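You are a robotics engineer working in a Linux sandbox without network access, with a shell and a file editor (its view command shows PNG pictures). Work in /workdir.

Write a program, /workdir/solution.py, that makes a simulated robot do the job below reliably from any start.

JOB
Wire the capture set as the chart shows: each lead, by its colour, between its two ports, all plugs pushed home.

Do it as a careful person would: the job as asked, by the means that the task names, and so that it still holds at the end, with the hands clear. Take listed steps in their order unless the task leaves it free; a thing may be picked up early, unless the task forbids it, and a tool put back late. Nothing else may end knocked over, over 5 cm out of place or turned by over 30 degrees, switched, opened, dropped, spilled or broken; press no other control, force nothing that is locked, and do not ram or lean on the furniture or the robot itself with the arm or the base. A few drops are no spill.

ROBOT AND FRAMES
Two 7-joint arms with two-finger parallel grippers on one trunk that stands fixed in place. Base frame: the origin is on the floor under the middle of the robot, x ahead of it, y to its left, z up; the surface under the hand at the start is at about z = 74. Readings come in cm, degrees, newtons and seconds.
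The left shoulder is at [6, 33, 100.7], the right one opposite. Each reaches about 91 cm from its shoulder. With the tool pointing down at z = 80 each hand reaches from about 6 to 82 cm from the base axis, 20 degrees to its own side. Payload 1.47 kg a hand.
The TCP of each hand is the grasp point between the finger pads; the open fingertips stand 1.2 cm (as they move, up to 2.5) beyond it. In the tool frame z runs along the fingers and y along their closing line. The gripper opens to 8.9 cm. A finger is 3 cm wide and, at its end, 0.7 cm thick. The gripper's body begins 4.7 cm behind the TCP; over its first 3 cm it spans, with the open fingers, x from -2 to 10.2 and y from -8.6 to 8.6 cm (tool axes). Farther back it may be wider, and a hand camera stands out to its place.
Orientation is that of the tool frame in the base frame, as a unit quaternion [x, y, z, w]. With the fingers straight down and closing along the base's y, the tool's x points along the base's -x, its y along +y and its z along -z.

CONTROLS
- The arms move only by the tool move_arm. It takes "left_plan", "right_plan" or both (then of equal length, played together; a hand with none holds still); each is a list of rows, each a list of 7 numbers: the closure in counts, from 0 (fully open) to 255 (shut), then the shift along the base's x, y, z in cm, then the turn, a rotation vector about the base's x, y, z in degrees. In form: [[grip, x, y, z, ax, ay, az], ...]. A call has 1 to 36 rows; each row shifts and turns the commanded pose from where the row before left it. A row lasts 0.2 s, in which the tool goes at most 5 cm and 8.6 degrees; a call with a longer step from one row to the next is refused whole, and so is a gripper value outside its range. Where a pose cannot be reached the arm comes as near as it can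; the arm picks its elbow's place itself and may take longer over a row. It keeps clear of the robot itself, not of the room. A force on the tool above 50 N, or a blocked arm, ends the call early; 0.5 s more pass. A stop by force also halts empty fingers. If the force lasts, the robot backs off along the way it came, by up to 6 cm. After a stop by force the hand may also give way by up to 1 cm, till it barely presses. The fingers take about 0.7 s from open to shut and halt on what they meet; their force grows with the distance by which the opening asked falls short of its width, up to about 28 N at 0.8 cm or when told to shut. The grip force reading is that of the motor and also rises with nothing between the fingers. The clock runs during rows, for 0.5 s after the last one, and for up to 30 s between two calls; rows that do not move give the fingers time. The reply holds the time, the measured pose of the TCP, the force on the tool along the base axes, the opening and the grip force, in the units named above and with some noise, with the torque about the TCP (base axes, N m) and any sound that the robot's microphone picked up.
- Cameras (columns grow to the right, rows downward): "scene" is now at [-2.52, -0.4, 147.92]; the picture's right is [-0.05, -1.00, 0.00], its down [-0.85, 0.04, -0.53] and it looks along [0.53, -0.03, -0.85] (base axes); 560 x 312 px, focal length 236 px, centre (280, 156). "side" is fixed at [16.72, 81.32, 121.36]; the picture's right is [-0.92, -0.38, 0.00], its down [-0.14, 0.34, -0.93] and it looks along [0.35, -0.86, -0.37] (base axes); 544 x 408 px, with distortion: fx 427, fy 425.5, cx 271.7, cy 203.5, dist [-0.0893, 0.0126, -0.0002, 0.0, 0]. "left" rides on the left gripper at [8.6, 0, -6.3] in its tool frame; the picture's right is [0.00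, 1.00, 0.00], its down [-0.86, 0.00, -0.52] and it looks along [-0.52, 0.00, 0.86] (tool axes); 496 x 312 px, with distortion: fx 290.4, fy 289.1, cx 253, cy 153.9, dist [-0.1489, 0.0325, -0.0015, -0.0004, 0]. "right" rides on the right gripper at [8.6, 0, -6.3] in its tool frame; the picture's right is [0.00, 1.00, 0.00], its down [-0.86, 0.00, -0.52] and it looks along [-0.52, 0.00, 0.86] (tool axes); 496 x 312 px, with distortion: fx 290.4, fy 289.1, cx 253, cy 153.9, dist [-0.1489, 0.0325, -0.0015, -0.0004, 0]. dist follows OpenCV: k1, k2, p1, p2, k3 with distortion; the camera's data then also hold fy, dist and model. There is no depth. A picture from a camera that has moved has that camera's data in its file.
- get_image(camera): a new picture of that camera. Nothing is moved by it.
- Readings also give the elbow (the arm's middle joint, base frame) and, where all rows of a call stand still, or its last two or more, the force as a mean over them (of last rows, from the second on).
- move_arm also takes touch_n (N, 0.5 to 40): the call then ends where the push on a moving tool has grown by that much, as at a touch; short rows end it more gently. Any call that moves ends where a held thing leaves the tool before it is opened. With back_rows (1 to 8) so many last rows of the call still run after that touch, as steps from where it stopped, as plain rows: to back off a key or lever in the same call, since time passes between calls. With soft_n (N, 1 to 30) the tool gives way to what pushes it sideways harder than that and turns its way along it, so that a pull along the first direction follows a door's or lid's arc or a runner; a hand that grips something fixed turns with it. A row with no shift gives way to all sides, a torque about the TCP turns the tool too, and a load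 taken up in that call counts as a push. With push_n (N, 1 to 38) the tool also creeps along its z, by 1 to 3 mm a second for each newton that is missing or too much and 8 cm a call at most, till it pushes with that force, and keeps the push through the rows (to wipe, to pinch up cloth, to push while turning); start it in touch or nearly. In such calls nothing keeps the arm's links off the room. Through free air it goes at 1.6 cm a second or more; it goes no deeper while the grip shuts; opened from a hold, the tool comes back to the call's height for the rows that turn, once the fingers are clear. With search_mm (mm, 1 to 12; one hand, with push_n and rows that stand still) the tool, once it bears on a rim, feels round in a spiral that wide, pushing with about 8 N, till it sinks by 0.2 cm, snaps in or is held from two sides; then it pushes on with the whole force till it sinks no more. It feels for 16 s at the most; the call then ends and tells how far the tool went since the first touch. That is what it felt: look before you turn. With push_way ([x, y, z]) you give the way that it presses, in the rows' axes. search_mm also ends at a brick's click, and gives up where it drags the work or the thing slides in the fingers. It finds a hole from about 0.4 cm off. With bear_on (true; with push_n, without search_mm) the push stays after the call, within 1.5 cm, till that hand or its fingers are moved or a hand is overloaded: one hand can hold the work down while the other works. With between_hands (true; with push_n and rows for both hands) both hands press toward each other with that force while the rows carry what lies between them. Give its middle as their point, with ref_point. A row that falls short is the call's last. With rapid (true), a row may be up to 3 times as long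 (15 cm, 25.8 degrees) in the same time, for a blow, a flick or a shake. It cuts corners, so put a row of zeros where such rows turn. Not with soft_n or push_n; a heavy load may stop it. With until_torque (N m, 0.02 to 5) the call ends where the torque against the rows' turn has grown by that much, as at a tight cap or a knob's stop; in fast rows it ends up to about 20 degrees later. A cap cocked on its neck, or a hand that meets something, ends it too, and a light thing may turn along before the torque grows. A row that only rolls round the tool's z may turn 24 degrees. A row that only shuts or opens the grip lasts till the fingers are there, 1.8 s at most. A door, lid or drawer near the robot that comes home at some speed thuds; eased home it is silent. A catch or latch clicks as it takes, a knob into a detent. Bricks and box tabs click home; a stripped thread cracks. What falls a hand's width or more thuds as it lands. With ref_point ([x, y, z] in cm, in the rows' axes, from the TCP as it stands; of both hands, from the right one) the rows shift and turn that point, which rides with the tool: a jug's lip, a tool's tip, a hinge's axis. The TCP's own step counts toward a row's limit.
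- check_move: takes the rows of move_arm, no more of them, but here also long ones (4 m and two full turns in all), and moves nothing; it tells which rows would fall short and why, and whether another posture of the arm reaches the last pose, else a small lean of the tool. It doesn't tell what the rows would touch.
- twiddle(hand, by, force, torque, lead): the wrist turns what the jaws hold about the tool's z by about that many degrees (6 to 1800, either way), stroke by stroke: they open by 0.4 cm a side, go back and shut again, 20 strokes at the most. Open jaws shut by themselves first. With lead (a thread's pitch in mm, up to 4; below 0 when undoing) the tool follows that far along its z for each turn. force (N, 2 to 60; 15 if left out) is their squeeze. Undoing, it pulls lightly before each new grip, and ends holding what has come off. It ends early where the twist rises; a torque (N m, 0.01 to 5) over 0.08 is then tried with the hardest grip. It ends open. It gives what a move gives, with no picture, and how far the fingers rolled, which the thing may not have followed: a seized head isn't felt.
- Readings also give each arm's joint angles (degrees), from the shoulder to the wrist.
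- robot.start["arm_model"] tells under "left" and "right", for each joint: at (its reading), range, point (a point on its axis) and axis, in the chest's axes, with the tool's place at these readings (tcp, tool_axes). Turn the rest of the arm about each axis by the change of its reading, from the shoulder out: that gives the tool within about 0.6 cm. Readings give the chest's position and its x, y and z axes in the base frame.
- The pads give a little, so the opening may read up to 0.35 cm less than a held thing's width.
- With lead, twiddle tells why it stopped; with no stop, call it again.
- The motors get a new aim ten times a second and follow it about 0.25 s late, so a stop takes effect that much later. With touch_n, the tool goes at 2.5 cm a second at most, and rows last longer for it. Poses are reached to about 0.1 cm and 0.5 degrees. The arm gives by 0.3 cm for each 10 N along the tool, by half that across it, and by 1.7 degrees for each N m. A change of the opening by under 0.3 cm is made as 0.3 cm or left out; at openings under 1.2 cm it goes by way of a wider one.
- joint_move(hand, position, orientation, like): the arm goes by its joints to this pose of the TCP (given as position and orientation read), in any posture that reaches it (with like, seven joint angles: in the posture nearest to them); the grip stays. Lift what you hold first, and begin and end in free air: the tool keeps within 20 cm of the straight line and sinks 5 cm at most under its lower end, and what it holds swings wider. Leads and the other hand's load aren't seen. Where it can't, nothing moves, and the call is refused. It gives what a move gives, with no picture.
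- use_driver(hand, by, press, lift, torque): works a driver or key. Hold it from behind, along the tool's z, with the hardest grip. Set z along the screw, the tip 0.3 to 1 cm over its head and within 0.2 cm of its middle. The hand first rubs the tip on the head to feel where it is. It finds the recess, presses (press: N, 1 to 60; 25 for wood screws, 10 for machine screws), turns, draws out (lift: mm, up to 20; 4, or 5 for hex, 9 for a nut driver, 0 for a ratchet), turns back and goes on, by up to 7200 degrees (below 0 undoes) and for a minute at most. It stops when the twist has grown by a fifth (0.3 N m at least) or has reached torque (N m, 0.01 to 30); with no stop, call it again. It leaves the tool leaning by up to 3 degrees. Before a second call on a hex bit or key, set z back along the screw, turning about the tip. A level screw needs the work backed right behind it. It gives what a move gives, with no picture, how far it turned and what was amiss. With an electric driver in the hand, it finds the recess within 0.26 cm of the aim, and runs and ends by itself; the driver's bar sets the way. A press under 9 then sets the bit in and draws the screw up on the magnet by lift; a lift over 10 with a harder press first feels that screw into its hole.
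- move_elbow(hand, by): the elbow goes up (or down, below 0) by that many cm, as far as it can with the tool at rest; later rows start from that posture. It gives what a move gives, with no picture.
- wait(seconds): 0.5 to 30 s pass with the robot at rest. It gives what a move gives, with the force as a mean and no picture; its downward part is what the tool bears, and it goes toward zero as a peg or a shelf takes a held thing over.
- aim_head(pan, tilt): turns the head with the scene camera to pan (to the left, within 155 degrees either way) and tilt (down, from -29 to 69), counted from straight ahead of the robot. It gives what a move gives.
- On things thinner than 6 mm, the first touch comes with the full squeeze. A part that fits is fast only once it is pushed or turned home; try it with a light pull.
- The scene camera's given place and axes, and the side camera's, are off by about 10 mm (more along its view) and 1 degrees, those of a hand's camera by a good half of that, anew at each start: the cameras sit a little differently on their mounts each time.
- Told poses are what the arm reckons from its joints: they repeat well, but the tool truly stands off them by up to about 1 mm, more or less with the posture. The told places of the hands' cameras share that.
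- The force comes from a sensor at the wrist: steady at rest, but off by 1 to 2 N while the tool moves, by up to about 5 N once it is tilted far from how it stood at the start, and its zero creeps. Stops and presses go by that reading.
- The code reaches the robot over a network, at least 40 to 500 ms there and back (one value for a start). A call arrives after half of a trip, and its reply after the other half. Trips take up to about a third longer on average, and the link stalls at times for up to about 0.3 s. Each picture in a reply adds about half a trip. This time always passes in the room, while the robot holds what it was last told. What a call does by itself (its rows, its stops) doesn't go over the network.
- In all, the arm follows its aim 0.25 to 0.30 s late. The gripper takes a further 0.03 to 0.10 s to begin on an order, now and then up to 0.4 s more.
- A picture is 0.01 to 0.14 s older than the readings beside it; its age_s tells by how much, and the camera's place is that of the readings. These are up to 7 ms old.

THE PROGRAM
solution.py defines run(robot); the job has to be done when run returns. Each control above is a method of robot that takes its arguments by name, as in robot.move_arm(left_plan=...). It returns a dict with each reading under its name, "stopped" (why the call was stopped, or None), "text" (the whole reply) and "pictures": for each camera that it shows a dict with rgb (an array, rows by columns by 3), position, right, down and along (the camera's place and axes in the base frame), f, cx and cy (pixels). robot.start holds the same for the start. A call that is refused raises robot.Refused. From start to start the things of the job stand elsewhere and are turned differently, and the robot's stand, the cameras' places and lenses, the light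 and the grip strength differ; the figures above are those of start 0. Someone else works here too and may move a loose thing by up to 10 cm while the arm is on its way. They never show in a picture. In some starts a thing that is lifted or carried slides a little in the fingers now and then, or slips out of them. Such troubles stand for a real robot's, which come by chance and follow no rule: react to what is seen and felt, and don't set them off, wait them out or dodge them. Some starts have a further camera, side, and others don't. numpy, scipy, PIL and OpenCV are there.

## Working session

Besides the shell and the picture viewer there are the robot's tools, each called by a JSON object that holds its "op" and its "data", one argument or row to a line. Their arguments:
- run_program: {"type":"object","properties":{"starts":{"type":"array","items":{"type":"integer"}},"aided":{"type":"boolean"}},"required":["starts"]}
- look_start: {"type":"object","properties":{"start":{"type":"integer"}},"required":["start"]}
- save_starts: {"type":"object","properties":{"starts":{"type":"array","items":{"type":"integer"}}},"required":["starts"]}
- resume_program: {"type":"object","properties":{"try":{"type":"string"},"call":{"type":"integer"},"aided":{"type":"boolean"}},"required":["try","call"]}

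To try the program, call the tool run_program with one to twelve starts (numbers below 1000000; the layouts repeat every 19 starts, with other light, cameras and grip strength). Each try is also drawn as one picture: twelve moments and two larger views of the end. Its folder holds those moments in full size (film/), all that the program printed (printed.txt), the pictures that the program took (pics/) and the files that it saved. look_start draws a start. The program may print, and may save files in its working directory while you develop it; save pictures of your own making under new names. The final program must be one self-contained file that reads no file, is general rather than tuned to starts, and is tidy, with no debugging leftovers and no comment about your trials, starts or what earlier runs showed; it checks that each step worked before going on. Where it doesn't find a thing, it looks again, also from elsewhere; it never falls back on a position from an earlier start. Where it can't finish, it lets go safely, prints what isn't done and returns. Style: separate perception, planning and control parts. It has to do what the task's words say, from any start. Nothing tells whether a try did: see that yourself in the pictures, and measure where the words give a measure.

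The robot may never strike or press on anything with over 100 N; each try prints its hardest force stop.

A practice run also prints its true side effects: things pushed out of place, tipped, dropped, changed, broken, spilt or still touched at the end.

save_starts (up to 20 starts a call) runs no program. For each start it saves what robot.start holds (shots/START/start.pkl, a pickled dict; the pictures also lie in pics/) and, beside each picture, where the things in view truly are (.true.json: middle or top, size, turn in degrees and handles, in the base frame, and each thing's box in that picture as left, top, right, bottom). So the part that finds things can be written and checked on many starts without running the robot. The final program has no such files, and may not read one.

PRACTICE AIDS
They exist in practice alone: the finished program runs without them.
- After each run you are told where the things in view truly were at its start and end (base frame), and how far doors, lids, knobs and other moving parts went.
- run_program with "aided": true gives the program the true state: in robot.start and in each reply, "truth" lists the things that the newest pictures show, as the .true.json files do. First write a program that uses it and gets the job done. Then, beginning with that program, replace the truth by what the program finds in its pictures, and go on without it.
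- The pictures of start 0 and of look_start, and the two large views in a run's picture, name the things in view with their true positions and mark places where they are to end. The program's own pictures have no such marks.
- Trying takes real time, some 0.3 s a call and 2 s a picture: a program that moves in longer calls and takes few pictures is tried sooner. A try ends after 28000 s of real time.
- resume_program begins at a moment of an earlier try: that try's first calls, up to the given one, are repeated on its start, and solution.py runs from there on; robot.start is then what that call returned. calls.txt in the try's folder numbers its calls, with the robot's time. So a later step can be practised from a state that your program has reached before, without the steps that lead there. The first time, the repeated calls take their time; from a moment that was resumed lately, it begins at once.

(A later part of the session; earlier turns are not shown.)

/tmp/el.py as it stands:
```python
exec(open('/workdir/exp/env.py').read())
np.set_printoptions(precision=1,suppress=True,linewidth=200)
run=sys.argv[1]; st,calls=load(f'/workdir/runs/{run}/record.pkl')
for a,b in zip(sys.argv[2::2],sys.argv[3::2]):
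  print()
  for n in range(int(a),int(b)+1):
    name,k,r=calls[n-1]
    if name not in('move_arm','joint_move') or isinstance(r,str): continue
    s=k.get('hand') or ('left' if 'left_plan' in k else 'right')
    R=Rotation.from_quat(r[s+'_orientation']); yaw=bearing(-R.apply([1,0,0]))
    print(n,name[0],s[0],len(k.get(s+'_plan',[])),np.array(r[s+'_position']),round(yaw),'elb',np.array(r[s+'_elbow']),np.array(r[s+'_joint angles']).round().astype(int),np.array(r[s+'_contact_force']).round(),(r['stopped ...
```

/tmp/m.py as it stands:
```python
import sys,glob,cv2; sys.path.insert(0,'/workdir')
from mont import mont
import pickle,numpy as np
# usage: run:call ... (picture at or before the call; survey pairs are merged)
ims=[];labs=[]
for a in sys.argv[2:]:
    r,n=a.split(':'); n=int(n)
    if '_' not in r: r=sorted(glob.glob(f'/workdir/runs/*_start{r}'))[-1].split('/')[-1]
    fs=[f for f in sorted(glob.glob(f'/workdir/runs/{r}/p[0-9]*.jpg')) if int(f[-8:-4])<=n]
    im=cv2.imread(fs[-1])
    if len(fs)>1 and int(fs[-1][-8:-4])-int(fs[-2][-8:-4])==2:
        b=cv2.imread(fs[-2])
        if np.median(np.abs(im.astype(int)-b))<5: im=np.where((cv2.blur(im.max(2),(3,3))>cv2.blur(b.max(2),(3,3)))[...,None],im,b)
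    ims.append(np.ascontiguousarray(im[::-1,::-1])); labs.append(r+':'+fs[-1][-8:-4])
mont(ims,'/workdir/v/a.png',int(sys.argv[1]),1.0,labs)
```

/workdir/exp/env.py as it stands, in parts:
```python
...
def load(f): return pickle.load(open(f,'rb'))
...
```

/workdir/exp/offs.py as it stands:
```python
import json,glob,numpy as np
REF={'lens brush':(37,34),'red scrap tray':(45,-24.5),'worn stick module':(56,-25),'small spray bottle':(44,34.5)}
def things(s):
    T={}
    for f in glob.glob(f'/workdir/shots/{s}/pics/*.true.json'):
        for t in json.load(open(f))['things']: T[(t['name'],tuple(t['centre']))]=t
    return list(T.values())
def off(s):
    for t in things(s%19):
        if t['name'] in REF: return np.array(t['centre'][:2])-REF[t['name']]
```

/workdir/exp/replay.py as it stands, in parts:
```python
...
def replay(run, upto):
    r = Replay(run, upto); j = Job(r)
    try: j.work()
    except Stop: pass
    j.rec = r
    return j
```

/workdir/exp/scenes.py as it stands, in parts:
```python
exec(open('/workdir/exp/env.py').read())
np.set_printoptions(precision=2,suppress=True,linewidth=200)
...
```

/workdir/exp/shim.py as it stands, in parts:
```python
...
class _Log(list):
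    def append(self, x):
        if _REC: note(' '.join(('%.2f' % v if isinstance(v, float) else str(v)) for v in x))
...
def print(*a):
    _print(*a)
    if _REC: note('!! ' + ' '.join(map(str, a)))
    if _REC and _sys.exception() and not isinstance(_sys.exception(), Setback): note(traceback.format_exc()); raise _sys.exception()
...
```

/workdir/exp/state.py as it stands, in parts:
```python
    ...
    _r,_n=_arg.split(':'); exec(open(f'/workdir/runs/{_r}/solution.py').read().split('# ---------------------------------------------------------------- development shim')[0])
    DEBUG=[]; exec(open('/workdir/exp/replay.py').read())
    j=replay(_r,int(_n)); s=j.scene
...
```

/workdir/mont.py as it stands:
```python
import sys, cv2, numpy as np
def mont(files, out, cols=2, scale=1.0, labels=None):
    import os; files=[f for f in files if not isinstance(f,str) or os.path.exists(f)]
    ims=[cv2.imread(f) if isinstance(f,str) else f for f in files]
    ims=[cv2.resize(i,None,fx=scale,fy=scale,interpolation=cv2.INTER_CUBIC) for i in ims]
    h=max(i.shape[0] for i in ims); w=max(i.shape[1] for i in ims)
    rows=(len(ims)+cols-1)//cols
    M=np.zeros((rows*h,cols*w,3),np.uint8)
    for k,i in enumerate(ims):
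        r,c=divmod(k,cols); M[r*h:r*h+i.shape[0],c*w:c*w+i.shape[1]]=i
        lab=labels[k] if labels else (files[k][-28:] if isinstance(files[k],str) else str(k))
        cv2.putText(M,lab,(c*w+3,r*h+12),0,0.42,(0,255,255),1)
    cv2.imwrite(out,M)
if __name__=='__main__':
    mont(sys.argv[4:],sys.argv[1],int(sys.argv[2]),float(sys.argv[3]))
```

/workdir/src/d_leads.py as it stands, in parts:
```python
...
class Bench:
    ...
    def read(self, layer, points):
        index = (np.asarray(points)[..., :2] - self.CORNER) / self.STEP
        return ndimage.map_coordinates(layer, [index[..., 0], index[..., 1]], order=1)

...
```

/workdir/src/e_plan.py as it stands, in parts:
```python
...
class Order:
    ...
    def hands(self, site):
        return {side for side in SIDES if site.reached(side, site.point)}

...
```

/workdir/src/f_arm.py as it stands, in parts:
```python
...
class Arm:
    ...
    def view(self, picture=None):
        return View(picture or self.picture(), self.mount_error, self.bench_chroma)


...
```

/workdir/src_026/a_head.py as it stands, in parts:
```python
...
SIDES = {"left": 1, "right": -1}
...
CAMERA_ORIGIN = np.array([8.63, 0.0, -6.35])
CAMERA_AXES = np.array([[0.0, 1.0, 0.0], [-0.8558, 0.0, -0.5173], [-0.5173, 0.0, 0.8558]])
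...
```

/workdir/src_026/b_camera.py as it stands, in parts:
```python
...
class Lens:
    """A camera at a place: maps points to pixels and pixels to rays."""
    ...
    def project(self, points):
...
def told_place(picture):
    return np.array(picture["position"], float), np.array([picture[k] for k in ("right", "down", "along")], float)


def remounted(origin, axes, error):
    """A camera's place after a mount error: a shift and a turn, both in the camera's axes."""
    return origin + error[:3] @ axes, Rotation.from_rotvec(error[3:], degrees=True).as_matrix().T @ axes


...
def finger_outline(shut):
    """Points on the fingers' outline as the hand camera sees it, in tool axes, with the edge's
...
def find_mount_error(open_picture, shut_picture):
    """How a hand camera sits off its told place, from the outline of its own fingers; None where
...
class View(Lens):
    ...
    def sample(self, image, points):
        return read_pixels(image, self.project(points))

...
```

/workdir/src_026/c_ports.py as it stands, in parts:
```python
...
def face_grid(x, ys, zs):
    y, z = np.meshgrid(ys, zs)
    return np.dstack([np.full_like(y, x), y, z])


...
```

```bash
cd /workdir && cat exp/env.py; cat exp/replay.py; python3 /tmp/el.py 027_start57 1 47 | cut -c1-140; python3 /tmp/m.py 3 57:9 57:25 57:28 57:32 57:34 57:36
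```

```text
import sys,glob,pickle,os,time; sys.path[:0]=['/workdir/exp','/workdir']
from mont import mont
from offs import off
def load(f): return pickle.load(open(f,'rb'))
for _f in sorted(glob.glob('/workdir/src/[a-y]_*.py')): exec(compile(open(_f).read(),_f,'exec'))
S9=[2,3,4,5,6,7,8,10,11,12,14,17]
def told_mount(s,h):
    st=load(f'/workdir/shots/{s}/start.pkl'); o,a=told_place(st['pictures'][h]); R=Rotation.from_quat(st[h+'_orientation'])
    return R.inv().apply(o-st[h+'_position']),R.inv().apply(a)
DEBUG=[]
COL={'orange':(0,110,255),'yellow':(0,255,255),'green':(0,255,0),'blue':(255,120,0)}
def draw(bench,leads=(),box=(14,58,-42,40),o=(0,0),k=6,extra=()):
    y,x=np.meshgrid(np.arange(box[3],box[2],-1/k)+o[1],np.arange(box[1],box[0],-1/k)+o[0]); G=np.dstack([x,y])
    im=sum(bench.read(bench.shares[c],G)[...,None]*COL[c] for c in COL)*.8+bench.read(bench.clutter([l for l in leads if l])*1.,G)[...,None]*60
    im=np.clip(im,0,255).astype(np.uint8)
    P=lambda p:np.round(np.c_[(box[3]+o[1]-np.atleast_2d(p)[:,1])*k,(box[1]+o[0]-np.atleast_2d(p)[:,0])*k]).astype(np.int32)
    for l in leads:
        if l is None: continue
        cv2.polylines(im,[P(l.cable)],False,(255,255,255),1); cv2.circle(im,tuple(P(l.cable[len(l.cable)//2])[0].tolist()),3,(255,0,255),-1)
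        for p in l.plugs: cv2.arrowedLine(im,tuple(P(p.tail)[0].tolist()),tuple(P(p.centre+3*heading(p.yaw))[0].tolist()),(255,255,255),1)
    for pts,c in extra: cv2.polylines(im,[P(pts)],True,c,1)
    return im
PY=np.array([28.45,23.6,17.5,13.3,9.1,4.9,-4.3,-14.5]); CH={'orange':[0,2],'blue':[1,3],'yellow':[4,6],'green':[5,7]}
def _show(l):
    c, a = l
    return c[0].upper() if a == WIRED else (c[0] + '@%d,%d,%d' % (*a.point[:2].round(), a.yaw) if isinstance(a, Site) else c[0] + '~%d,%d' % (a.turn, a.shift[0]))
class Stop(BaseException): pass
class Replay:
    class Refused(Exception): pass
    def __init__(s, run, upto):
        s.start, s.calls = load(f'/workdir/runs/{run}/record.pkl'); s.k = 0; s.upto = upto
    def __getattr__(s, name):
        def call(**kw):
            if s.k >= min(s.upto, len(s.calls)): raise Stop
            n, k, r = s.calls[s.k]
            if n != name: print('diverged at', s.k + 1, n, name); raise Stop
            s.k += 1
            if isinstance(r, str): raise s.Refused(r)
            return r
        return call
def replay(run, upto):
    r = Replay(run, upto); j = Job(r)
    try: j.work()
    except Stop: pass
    j.rec = r
    return j

1 j l 0 [ 27.  42. 136.] 70 elb [  3.1  33.7 130.3] [  -5  -16  -11   58   -4  137 -128] [ 0.  0. -0.] 
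2 j r 0 [ 27.1 -41.9 136. ] -70 elb [  3.2 -33.7 130.3] [  -5  -15  -10   58   -4  137 -128] [0. 0. 0.] 
3 j l 0 [ 36.   -0.  107.9] 0 elb [ 18.2  23.7 126.2] [  40   21   -7   75   26  118 -142] [-2.  0.  1.] 
5 m l 2 [ 36.   -0.1 108. ] 0 elb [ 18.1  23.8 126.3] [  40   21   -7   75   26  118 -142] [-2.  0.  0.] 
7 j l 0 [ 36.4   0.  109.9] 180 elb [  4.6  38.4 129.9] [ 69 -21  -7 124 -36  64  75] [ 1. -1. -1.] 
9 m l 2 [ 36.4   0.  109.9] 180 elb [  4.6  38.4 129.9] [ 69 -21  -7 124 -36  64  75] [ 1. -0. -1.] 
11 m l 2 [ 36.4   0.  109.9] 180 elb [  4.6  38.4 129.9] [ 69 -21  -7 124 -36  64  75] [ 1. -0. -1.] 
12 j l 0 [33.6 -4.  93. ] 0 elb [  9.3  28.3 129.9] [  67    1  -14  122    0   57 -127] [-0.  0.  0.] 
13 m l 6 [33.6 -3.9 79.6] 0 elb [ 12.7  22.5 127.7] [  60   15   -7  130    3   35 -129] [-0.  0.  0.] 
14 m l 2 [33.6 -3.9 79.6] 0 elb [ 12.7  22.5 127.7] [  60   15   -7  130    3   35 -129] [-0.  0.  0.] 
15 m l 31 [33.7 -4.  76.4] 0 elb [ 13.9  20.8 126.7] [  59   19   -6  130    4   31 -129] [-0.  0.  0.] stopped in row 18 (left hand): the f
16 m l 2 [33.7 -3.9 76.4] 0 elb [ 13.9  20.8 126.7] [  59   19   -6  130    4   30 -130] [0. 0. 0.] 
17 m l 6 [33.6 -3.9 92.9] 0 elb [  9.3  28.5 129.9] [  58    1   -5  123    0   57 -127] [-0.  0. -0.] 
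18 j l 0 [ 42.6   9.7 104.9] 0 elb [ -2.1  41.  128.2] [ 45 -33   0 151 -74  38 -84] [ 2. -1. -2.] 
20 j l 0 [47.5 33.8 92.9] 0 elb [ -0.9  37.4 129.3] [  18  -25  -24  160  -28   12 -161] [ 1. -0. -1.] 
21 m l 3 [47.7 33.6 89. ] 0 elb [  3.   35.8 130.2] [  14  -16  -23  161  -32    2 -158] [ 1. -1. -1.] 
23 m l 2 [47.7 33.6 92.9] 0 elb [ -0.8  37.5 129.3] [  18  -25  -24  159  -29   13 -160] [ 1. -0. -2.] 
24 j l 0 [47.5 21.6 92.9] 0 elb [  1.9  35.8 130. ] [  24  -20  -10  155  -39   17 -131] [ 1. -0. -1.] 
25 m l 3 [47.7 21.7 88.9] 0 elb [  5.   33.9 130.4] [  17  -12   -6  155  -51    8 -121] [ 1. -0. -1.] 
27 m l 2 [47.6 21.8 92.9] 0 elb [  1.8  35.9 130. ] [  24  -20  -11  155  -38   17 -133] [ 1. -0. -1.] 
28 j l 0 [47.6  9.6 93. ] 0 elb [  7.   33.2 130.5] [  40   -9   -8  142  -45   25 -111] [ 1. -1. -1.] 
29 m l 3 [47.5  9.7 88.8] 0 elb [  9.2  31.4 130.3] [  38   -3   -8  143  -54   20 -101] [ 1. -0. -1.] 
31 m l 2 [47.5  9.8 93. ] 0 elb [  6.8  33.2 130.5] [  40   -9   -8  142  -45   25 -111] [ 1. -1. -1.] 
32 j l 0 [47.6 -2.2 93. ] 0 elb [ 11.5  27.4 129.4] [  45    5    0  125  -43   34 -102] [ 1. -0. -1.] 
33 m l 3 [47.6 -2.4 88.9] 0 elb [ 13.1  25.9 128.7] [ 45  10  -1 126 -49  30 -95] [ 1. -0. -1.] 
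35 m l 2 [47.5 -2.4 92.8] 0 elb [ 11.6  27.3 129.4] [  45    5    1  125  -43   34 -101] [ 1. -0. -1.] 
36 j l 0 [ 47.6 -14.3  92.9] 0 elb [ 16.2  20.9 125.9] [ 46  22  10 102 -44  46 -96] [ 1. -0. -1.] 
37 m l 3 [ 47.6 -14.3  88.9] 0 elb [ 17.2  19.8 124.9] [ 47  25   9 103 -47  42 -92] [ 1. -0. -1.] 
39 m l 2 [ 47.6 -14.3  92.9] 0 elb [ 16.3  20.9 125.9] [ 46  22  11 102 -44  46 -96] [ 1. -0. -1.] 
40 j l 0 [ 33.4 -26.5 105.9] -180 elb [  9.6  15.  124.1] [ 81  28  -7  72 -31  73  82] [ 1. -0. -1.] 
42 m l 2 [ 33.4 -26.5 105.8] -180 elb [  9.6  15.  124.1] [ 81  28  -7  72 -31  73  82] [ 1. -0. -1.] 
44 j l 0 [ 33.4  20.5 105.8] -180 elb [-16.6  40.7 118.5] [ 21 -63  11 158  -7  54  32] [ 1. -0. -1.] 
46 m l 2 [ 33.4  20.5 105.8] -180 elb [-16.6  40.7 118.5] [ 21 -63  11 158  -7  54  32] [ 1. -0. -1.] 
```

View /workdir/v/a.png

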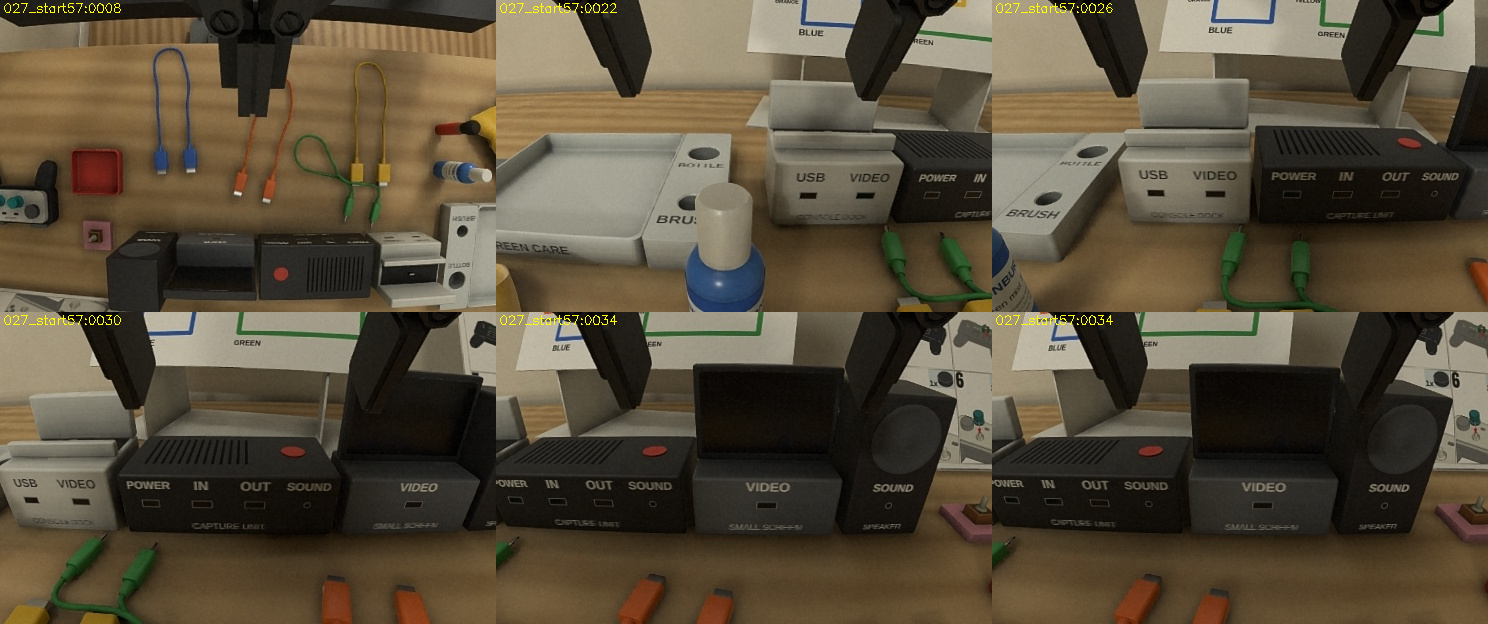

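```bash
cd /workdir && cat > /tmp/f1.py <<'E'
exec(open('/workdir/exp/env.py').read()); exec(open('/workdir/exp/replay.py').read())
np.set_printoptions(precision=2,suppress=True,linewidth=200)
_ff=find_face
def find_face(views,table,cands):
    global V; V=views
    details = [ndimage.gaussian_filter(v.level, 0.8) - ndimage.gaussian_filter(v.level, 3) for v in views]
    heights = table + np.arange(0.5, 5.5, 0.08)
    xs=np.arange(cands[0],cands[-1],0.1)
    for (a, first), (b, second) in itertools.pairwise(zip(views, details)):
        sc=[]
        for x in xs:
            grid = face_grid(x, (a.origin[1] + b.origin[1]) / 2 + np.arange(-9, 9, 0.08), heights)
            p, q = (np.diff(view.sample(image, grid), axis=1) for view, image in ((a, first), (b, second)))
            sc.append((p * q).sum() / np.sqrt((p * p).sum() * (q * q).sum() + 1e-9))
        print('   pair',a.origin,xs[np.argmax(sc)].round(2),np.max(sc).round(2))
    r=_ff(views,table,cands); print('cands',cands[0],cands[-1],'->',r); return r
for run in sys.argv[1:]:
    print(run)
    j=replay(run,62)
    for a in j.scene.hands.arms: print(a.side,a.mount_error)
E
python3 /tmp/f1.py 027_start57 027_start75 027_start58 027_start62; python3 /tmp/m.py 3 57:4 57:6 75:4 75:6 58:4 58:6
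```

```text
027_start57
   pair [36.63 34.04 89.7 ] 56.1 0.44
   pair [36.59 22.22 89.64] 55.9 0.74
   pair [36.51 10.12 89.58] 55.9 0.78
   pair [36.51 -1.99 89.62] 56.0 0.8
cands 52.6 57.35 -> 55.980000000000004
left [ 0.38 -0.29 -1.33 -0.55  0.11 -0.75]
right [ 0.16  0.01  1.33 -0.32 -0.92  0.32]
027_start75
   pair [41.82 33.51 90.41] 60.2 0.46
   pair [41.81 21.52 90.42] 60.3 0.63
   pair [41.83  9.49 90.52] 60.1 0.7
   pair [41.84 -2.67 90.48] 60.1 0.55
cands 58.400000000000006 63.150000000000006 -> 60.190000000000005
left [-0.06  0.23 -1.15 -0.22 -0.15  0.4 ]
right [-0.06 -0.55  0.79 -0.   -0.14  0.27]
027_start58
   pair [36.73 31.83 89.71] 55.0 0.49
   pair [36.75 19.88 89.66] 55.0 0.81
   pair [36.83  7.79 89.62] 55.0 0.85
   pair [36.74 -3.99 89.63] 54.9 0.59
cands 52.800000000000004 57.550000000000004 -> 54.970000000000006
left [-0.27 -0.26 -0.22 -0.25  0.35 -0.07]
right [-0.09 -0.31 -0.07 -0.24 -0.23  0.67]
027_start62
   pair [31.31 38.55 89.52] 50.3 0.39
   pair [31.29 26.62 89.5 ] 50.0 0.65
   pair [31.33 14.66 89.59] 50.0 0.73
   pair [31.26  2.39 89.59] 50.0 0.8
cands 47.400000000000006 52.150000000000006 -> 49.980000000000004
left [ 0.21 -0.4  -0.26  0.24 -0.22  0.18]
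right [ 0.25 -0.1  -0.1   0.53 -0.29  0.04]
```

View /workdir/v/a.png

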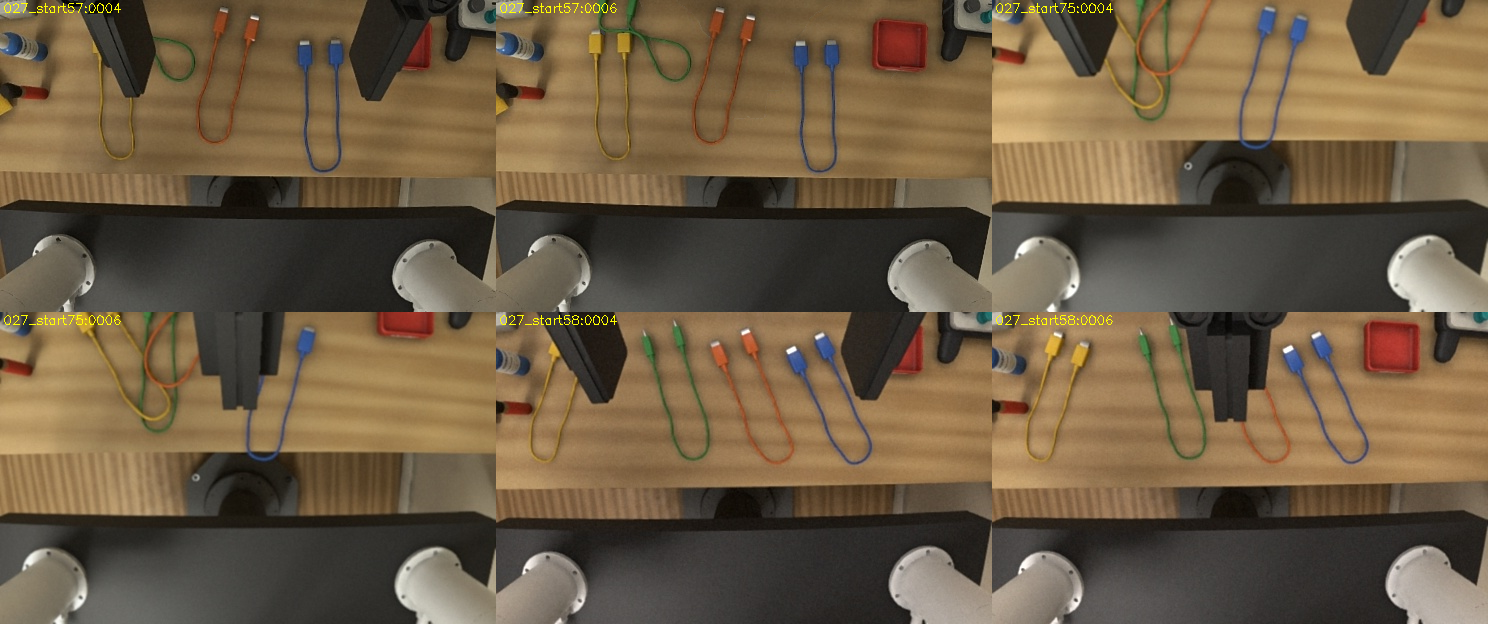

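```bash
cd /workdir && cat > /tmp/f2.py <<'E'
exec(open('/workdir/exp/env.py').read())
np.set_printoptions(precision=2,suppress=True,linewidth=200)
def calib_pics(run):
    st,calls=load(f'/workdir/runs/{run}/record.pkl'); out={}
    for n,k,r in calls:
        if n=='get_image' and len(out.setdefault(k['camera'],[]))<2: out[k['camera']].append((r[k['camera']+'_finger_gap'],r['pictures'][k['camera']],r))
    return {s:[p[1] for p in sorted(v,key=lambda p:-p[0])] for s,v in out.items()}
if __name__=='__main__':
  ims=[];labs=[]
  for a in sys.argv[1:]:
    run,side=a.split(':'); P=calib_pics(run)[side]
    e=find_mount_error(*P); print(run,side,e,P[0]['f'],P[0]['fy'],P[0]['cx'],P[0]['cy'],P[0]['dist'])
    for p,shut in zip(P,(False,True)):
        lens=Lens(p,*remounted(CAMERA_ORIGIN,CAMERA_AXES,e)); px=lens.project(finger_outline(shut)[0])
        im=cv2.resize(np.ascontiguousarray(p['rgb'][...,::-1]),None,fx=1.5,fy=1.5,interpolation=cv2.INTER_CUBIC)
        for u in px: cv2.circle(im,tuple(np.round((u+.5)*1.5-.5).astype(int).tolist()),1,(0,255,0),-1)
        ims.append(im[250:]); labs.append(a)
  mont(ims,'/workdir/v/a.png',2,1.0,labs)
E
python3 /tmp/f2.py 027_start57:left 027_start57:right 027_start75:left 027_start58:left
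```

```text
Traceback (most recent call last):
  File "/tmp/f2.py", line 11, in <module>
    run,side=a.split(':'); P=calib_pics(run)[side]
                             ~~~~~~~~~~^^^^^
  File "/tmp/f2.py", line 6, in calib_pics
    if n=='get_image' and len(out.setdefault(k['camera'],[]))<2: out[k['camera']].append((r[k['camera']+'_finger_gap'],r['pictures'][k['camera']],r))
                                                                                          ~^^^^^^^^^^^^^^^^^^^^^^^^^^^
KeyError: 'left_finger_gap'
```

View /workdir/v/a.png

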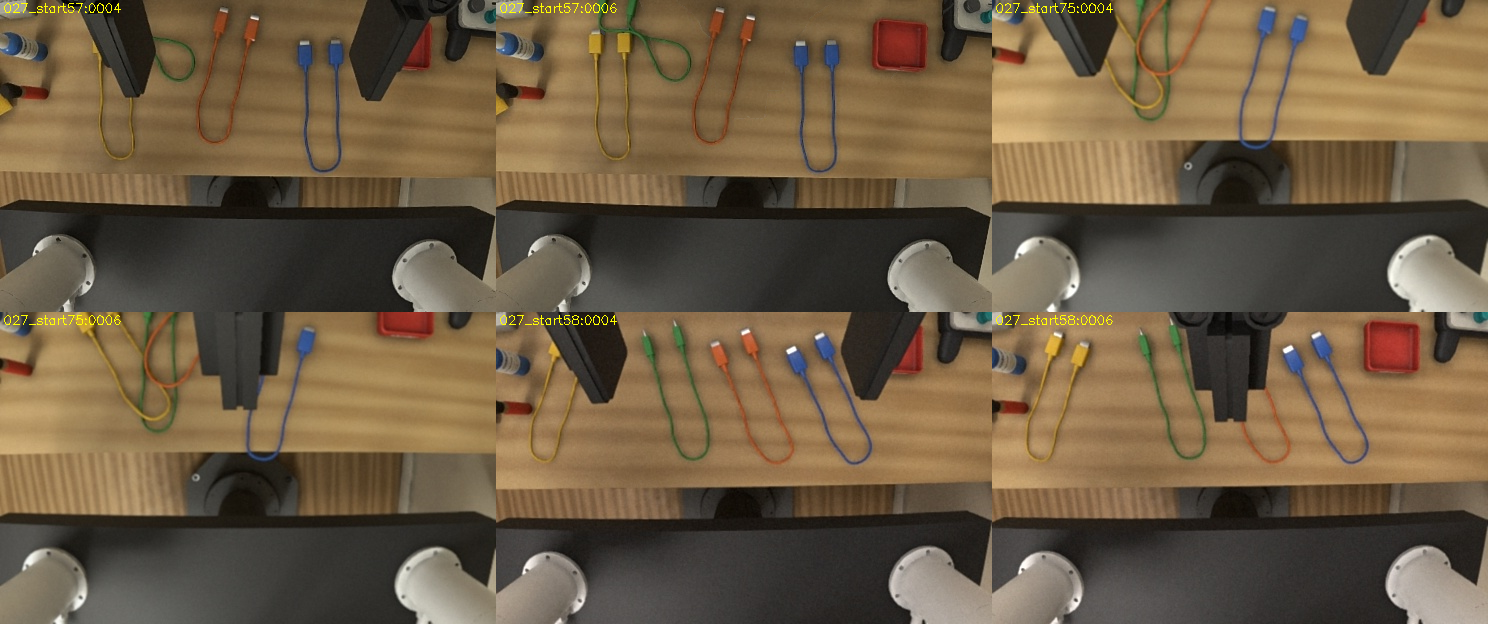

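```bash
cd /workdir && python3 - <<'E'
import re
s=open('/tmp/f2.py').read()
s=s.replace("    for n,k,r in calls:\n","    last=st\n    for n,k,r in calls:\n        if n!='get_image' and not isinstance(r,str): last=r\n").replace("r[k['camera']+'_finger_gap']","last[k['camera']+'_finger_gap']")
open('/tmp/f2.py','w').write(s)
E
python3 /tmp/f2.py 027_start57:left 027_start57:right 027_start75:left 027_start58:left
```

```text
027_start57 left [ 0.38 -0.29 -1.33 -0.55  0.11 -0.75] 290.4 289.1 253.0 153.9 [-0.15  0.03 -0.   -0.    0.  ]
027_start57 right [ 0.16  0.01  1.33 -0.32 -0.92  0.32] 290.4 289.1 253.0 153.9 [-0.15  0.03 -0.   -0.    0.  ]
027_start75 left [-0.06  0.23 -1.15 -0.22 -0.15  0.4 ] 290.4 289.1 253.0 153.9 [-0.15  0.03 -0.   -0.    0.  ]
027_start58 left [-0.27 -0.26 -0.22 -0.25  0.35 -0.07] 290.4 289.1 253.0 153.9 [-0.15  0.03 -0.   -0.    0.  ]
```

View /workdir/v/a.png

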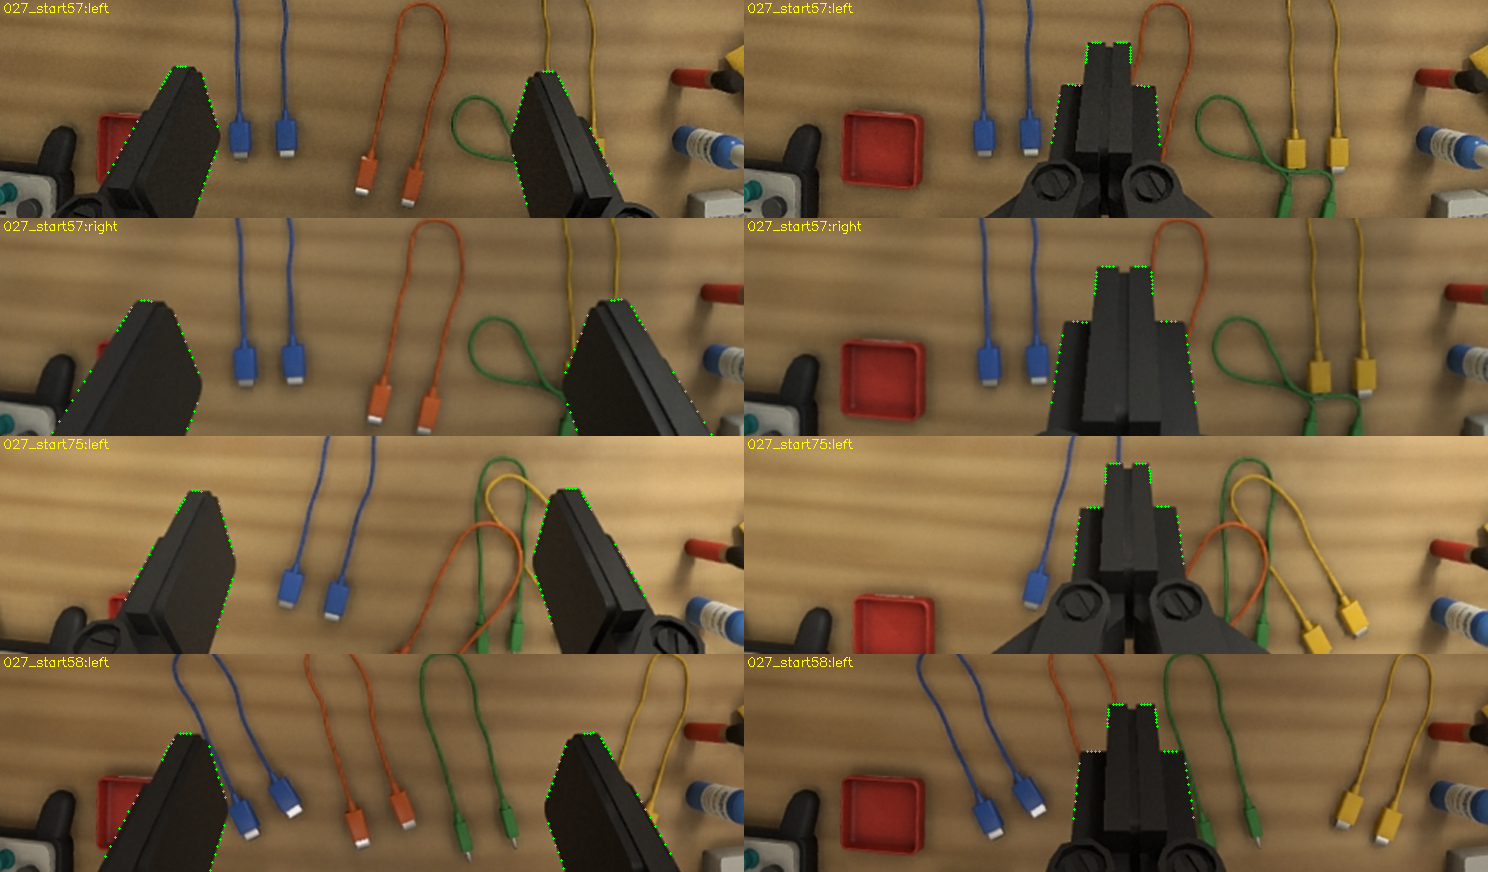

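```bash
cd /workdir && cat > /tmp/f3.py <<'E'
exec(open('/workdir/exp/env.py').read())
np.set_printoptions(precision=3,suppress=True,linewidth=200)
for run in sys.argv[1:]:
    st,calls=load(f'/workdir/runs/{run}/record.pkl'); last=st; print(run)
    for i,(n,k,r) in enumerate(calls[:60]):
        if n!='get_image' and not isinstance(r,str): last=r
        if n=='get_image':
            h=k['camera']; p=r['pictures'][h]; o,a=told_place(p); R=Rotation.from_quat(last[h+'_orientation'])
            print(i+1,h,R.inv().apply(o-last[h+'_position']),R.inv().apply(a)[2],p['f'],p['fy'],p['cx'],p['cy'],p.get('age_s'),p['rgb'].shape)
E
python3 /tmp/f3.py 027_start57 027_start75
```

```text
027_start57
4 left [ 8.149 -0.034 -5.5  ] [-0.519 -0.002  0.855] 290.4 289.1 253.0 153.9 0.029 (312, 496, 3)
6 left [ 8.119  0.041 -5.55 ] [-0.518  0.001  0.856] 290.4 289.1 253.0 153.9 0.029 (312, 496, 3)
8 left [ 8.153 -0.038 -5.48 ] [-0.516  0.     0.857] 290.4 289.1 253.0 153.9 0.047 (312, 496, 3)
10 left [ 8.153 -0.005 -5.48 ] [-0.516 -0.001  0.857] 290.4 289.1 253.0 153.9 0.048 (312, 496, 3)
19 left [ 8.016 -0.013 -5.45 ] [-0.517  0.002  0.856] 290.4 289.1 253.0 153.9 0.042 (312, 496, 3)
22 left [ 8.013  0.06  -5.5  ] [-0.517  0.     0.856] 290.4 289.1 253.0 153.9 0.026 (312, 496, 3)
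26 left [ 8.068  0.057 -5.489] [-0.518 -0.001  0.855] 290.4 289.1 253.0 153.9 0.033 (312, 496, 3)
30 left [ 8.021  0.022 -5.489] [-0.519  0.002  0.855] 290.4 289.1 253.0 153.9 0.024 (312, 496, 3)
34 left [ 8.049  0.002 -5.482] [-0.519  0.002  0.855] 290.4 289.1 253.0 153.9 0.029 (312, 496, 3)
38 left [ 8.021  0.026 -5.489] [-0.518 -0.     0.855] 290.4 289.1 253.0 153.9 0.042 (312, 496, 3)
41 left [ 8.148 -0.015 -5.471] [-0.516  0.     0.857] 290.4 289.1 253.0 153.9 0.039 (312, 496, 3)
43 left [ 8.153 -0.015 -5.48 ] [-0.516 -0.     0.857] 290.4 289.1 253.0 153.9 0.039 (312, 496, 3)
45 left [ 8.145 -0.022 -5.472] [-0.517 -0.001  0.856] 290.4 289.1 253.0 153.9 0.035 (312, 496, 3)
47 left [ 8.134 -0.022 -5.492] [-0.516 -0.002  0.857] 290.4 289.1 253.0 153.9 0.035 (312, 496, 3)
49 left [ 8.082  0.028 -5.51 ] [-0.519  0.001  0.855] 290.4 289.1 253.0 153.9 0.054 (312, 496, 3)
51 left [ 8.073  0.051 -5.515] [-0.519  0.     0.855] 290.4 289.1 253.0 153.9 0.031 (312, 496, 3)
55 left [ 8.139  0.001 -5.463] [-0.516 -0.001  0.856] 290.4 289.1 253.0 153.9 0.05 (312, 496, 3)
59 right [ 8.613  0.    -6.317] [-0.519 -0.     0.855] 290.4 289.1 253.0 153.9 0.045 (312, 496, 3)
027_start75
4 right [ 8.629 -0.01  -6.341] [-0.52   0.001  0.854] 290.4 289.1 253.0 153.9 0.107 (312, 496, 3)
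6 right [ 8.611  0.002 -6.337] [-0.519  0.001  0.855] 290.4 289.1 253.0 153.9 0.095 (312, 496, 3)
8 right [ 8.633  0.003 -6.318] [-0.516 -0.002  0.857] 290.4 289.1 253.0 153.9 0.116 (312, 496, 3)
10 right [ 8.647  0.003 -6.32 ] [-0.516 -0.002  0.857] 290.4 289.1 253.0 153.9 0.101 (312, 496, 3)
19 right [ 8.61   0.018 -6.318] [-0.518 -0.001  0.856] 290.4 289.1 253.0 153.9 0.111 (312, 496, 3)
22 left [ 8.663  0.02  -6.36 ] [-0.518  0.001  0.855] 290.4 289.1 253.0 153.9 0.115 (312, 496, 3)
24 left [ 8.683  0.04  -6.369] [-0.518  0.001  0.855] 290.4 289.1 253.0 153.9 0.103 (312, 496, 3)
28 left [ 8.607  0.025 -6.357] [-0.519 -0.     0.855] 290.4 289.1 253.0 153.9 0.121 (312, 496, 3)
32 left [ 8.6    0.053 -6.356] [-0.518  0.     0.855] 290.4 289.1 253.0 153.9 0.123 (312, 496, 3)
36 left [ 8.607  0.055 -6.371] [-0.519  0.     0.855] 290.4 289.1 253.0 153.9 0.125 (312, 496, 3)
40 left [ 8.605  0.027 -6.379] [-0.517 -0.002  0.856] 290.4 289.1 253.0 153.9 0.105 (312, 496, 3)
44 left [ 8.617  0.01  -6.398] [-0.519  0.001  0.855] 290.4 289.1 253.0 153.9 0.11 (312, 496, 3)
48 right [ 8.629  0.013 -6.329] [-0.516 -0.001  0.857] 290.4 289.1 253.0 153.9 0.113 (312, 496, 3)
50 right [ 8.629  0.013 -6.329] [-0.516 -0.001  0.857] 290.4 289.1 253.0 153.9 0.122 (312, 496, 3)
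52 right [ 8.644  0.013 -6.334] [-0.515 -0.002  0.857] 290.4 289.1 253.0 153.9 0.097 (312, 496, 3)
54 right [ 8.619  0.003 -6.315] [-0.515 -0.002  0.857] 290.4 289.1 253.0 153.9 0.116 (312, 496, 3)
56 right [ 8.66  -0.001 -6.331] [-0.516 -0.001  0.857] 290.4 289.1 253.0 153.9 0.108 (312, 496, 3)
58 right [ 8.638  0.016 -6.298] [-0.517 -0.002  0.856] 290.4 289.1 253.0 153.9 0.093 (312, 496, 3)
```

```bash
cd /workdir && cat > /tmp/f4.py <<'E'
exec(open('/workdir/exp/env.py').read())
np.set_printoptions(precision=3,suppress=True,linewidth=200)
seen=set()
def rep(name,st):
    out=[]
    for h in SIDES:
        p=st['pictures'][h]; o,a=told_place(p); R=Rotation.from_quat(st[h+'_orientation'])
        m=R.inv().apply(o-st[h+'_position']); ax=R.inv().apply(a)
        d=(m-CAMERA_ORIGIN)@CAMERA_AXES.T; r=Rotation.from_matrix(ax@CAMERA_AXES.T).as_rotvec(degrees=True)
        out.append(f"{d} {np.abs(r).max():.2f} f{p['f']}")
    print(name,*out)
for d in sorted(glob.glob('/workdir/shots/*'),key=lambda d:int(d.split('/')[-1])):
    seen.add(d.split('/')[-1]); rep(d.split('/')[-1],load(d+'/start.pkl'))
for d in sorted(glob.glob('/workdir/runs/02[467]_start*')):
    n=d.split('start')[-1]
    if n in seen: continue
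    seen.add(n); rep(n,load(d+'/record.pkl')[0])
E
python3 /tmp/f4.py
```

```text
0 [0.047 0.012 0.019] 0.06 f290.4 [-0.033 -0.012  0.039] 0.06 f290.4
1 [ 0.     0.036 -0.002] 0.10 f290.4 [-0.033  0.012  0.019] 0.10 f290.4
2 [-0.01  -0.025 -0.042] 0.09 f290.4 [0.02  0.008 0.031] 0.05 f290.4
3 [-0.003  0.011 -0.013] 0.05 f290.4 [ 0.01  -0.032 -0.011] 0.08 f290.4
4 [-0.03   0.065  0.028] 0.16 f290.4 [ 0.01  -0.004  0.045] 0.16 f290.4
5 [ 0.05   0.02  -0.008] 0.09 f290.4 [ 0.013 -0.016  0.026] 0.07 f290.4
6 [-0.01   0.024 -0.021] 0.02 f290.4 [0.02  0.007 0.027] 0.07 f290.4
7 [ 0.01   0.016 -0.026] 0.08 f290.4 [ 0.01  -0.01   0.017] 0.06 f290.4
8 [-0.02   0.041 -0.01 ] 0.10 f290.4 [0.007 0.021 0.028] 0.06 f290.4
9 [-0.03  -0.014 -0.029] 0.06 f290.4 [0.007 0.004 0.017] 0.05 f290.4
10 [ 0.044  0.04  -0.046] 0.08 f290.4 [ 0.027 -0.022 -0.002] 0.08 f290.4
11 [ 0.    -0.009 -0.005] 0.08 f290.4 [0.    0.002 0.036] 0.01 f290.4
12 [-0.015 -0.013 -0.023] 0.10 f290.4 [-0.007  0.012  0.019] 0.05 f290.4
13 [ 0.03 -0.    0.  ] 0.10 f290.4 [ 0.017 -0.004  0.012] 0.06 f290.4
14 [0.04  0.026 0.016] 0.04 f290.4 [ 0.017 -0.003  0.019] 0.04 f290.4
15 [ 0.043 -0.     0.   ] 0.06 f290.4 [-0.007  0.009  0.009] 0.12 f290.4
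16 [-0.03   0.016 -0.022] 0.07 f290.4 [ 0.01  -0.019  0.012] 0.08 f290.4
17 [-0.035 -0.021 -0.024] 0.09 f290.4 [-0.01  -0.032  0.019] 0.09 f290.4
18 [-0.033 -0.022 -0.002] 0.06 f290.4 [ 0.015 -0.046  0.022] 0.08 f290.4
19 [ 0.03   0.011 -0.013] 0.02 f290.4 [0.03  0.024 0.038] 0.04 f290.4
21 [ 0.06   0.011 -0.013] 0.09 f290.4 [ 0.01  -0.002  0.022] 0.11 f290.4
23 [-0.02   0.026  0.016] 0.05 f290.4 [ 0.004 -0.002  0.022] 0.13 f290.4
24 [ 0.026  0.061 -0.018] 0.08 f290.4 [0.003 0.015 0.033] 0.06 f290.4
26 [ 0.01  -0.082 -0.038] 0.14 f290.4 [-0.01  -0.027  0.007] 0.13 f290.4
29 [ 0.023 -0.003 -0.014] 0.09 f290.4 [0.03  0.004 0.017] 0.11 f290.4
30 [-0.043  0.007 -0.031] 0.08 f290.4 [0.025 0.008 0.031] 0.10 f290.4
31 [-0.003 -0.004  0.012] 0.13 f290.4 [ 0.    -0.024  0.021] 0.07 f290.4
33 [ 0.01  -0.003 -0.014] 0.03 f290.4 [0.02  0.004 0.017] 0.06 f290.4
34 [-0.023  0.071  0.023] 0.06 f290.4 [-0.02  -0.005  0.009] 0.06 f290.4
35 [-0.003  0.066  0.001] 0.07 f290.4 [ 0.015 -0.021  0.034] 0.09 f290.4
37 [ 0.027 -0.007 -0.027] 0.08 f290.4 [0.    0.007 0.027] 0.05 f290.4
38 [-0.01   0.054  0.013] 0.06 f290.4 [-0.02  -0.014  0.003] 0.09 f290.4
40 [ 0.027 -0.005  0.129] 0.04 f290.4 [ 0.02  -0.01   0.017] 0.09 f290.4
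41 [-0.057  0.041 -0.01 ] 0.13 f290.4 [-0.01   0.022  0.002] 0.10 f290.4
43 [-0.01   0.043  0.026] 0.04 f290.4 [-0.01  -0.033  0.015] 0.10 f290.4
44 [-0.025 -0.018 -0.043] 0.02 f290.4 [0.037 0.011 0.045] 0.06 f290.4
45 [-0.02   0.002 -0.022] 0.07 f290.4 [ 0.007 -0.004  0.012] 0.12 f290.4
47 [-0.02  -0.033 -0.014] 0.09 f290.4 [0.    0.007 0.027] 0.17 f290.4
48 [ 0.03  -0.029 -0.029] 0.08 f290.4 [-0.02   0.012  0.019] 0.09 f290.4
50 [0.03  0.021 0.024] 0.09 f290.4 [-0.01  -0.04   0.046] 0.06 f290.4
51 [ 0.02  -0.026 -0.016] 0.15 f290.4 [-0.02   0.042  0.052] 0.10 f290.4
52 [ 0.027 -0.015  0.026] 0.07 f290.4 [-0.01  -0.007  0.031] 0.06 f290.4
56 [-0.057  0.085  0.019] 0.03 f290.4 [-0.03   0.003  0.014] 0.06 f290.4
55 [0.01  0.009 0.005] 0.14 f290.4 [-0.005  0.002  0.036] 0.17 f290.4
57 [0.019 0.048 1.022] 0.08 f290.4 [-0.005  0.007  0.027] 0.08 f290.4
58 [-0.03  -0.022 -0.06 ] 0.08 f290.4 [0.007 0.01  0.041] 0.07 f290.4
59 [-0.014  0.016 -0.026] 0.10 f290.4 [ 0.04  -0.017  0.048] 0.05 f290.4
61 [ 0.02  -0.021 -0.028] 0.08 f290.4 [-0.01   0.002  0.036] 0.09 f290.4
62 [-0.045  0.022  0.002] 0.09 f290.4 [-0.007 -0.02   0.038] 0.11 f290.4
65 [-0.003  0.043  0.026] 0.14 f290.4 [ 0.02  -0.008  0.027] 0.06 f290.4
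67 [0.01  0.032 0.043] 0.05 f290.4 [0.    0.026 0.016] 0.04 f290.4
68 [ 0.027 -0.017 -0.01 ] 0.08 f290.4 [0.01  0.003 0.014] 0.11 f290.4
69 [-0.03   0.034  0.021] 0.05 f290.4 [0.01  0.001 0.032] 0.07 f290.4
70 [-0.02   0.062  0.014] 0.07 f290.4 [-0.003  0.016  0.036] 0.03 f290.4
75 [ 0.04  -0.018 -0.012] 0.12 f290.4 [ 0.  0. -0.] 0.07 f290.4
```

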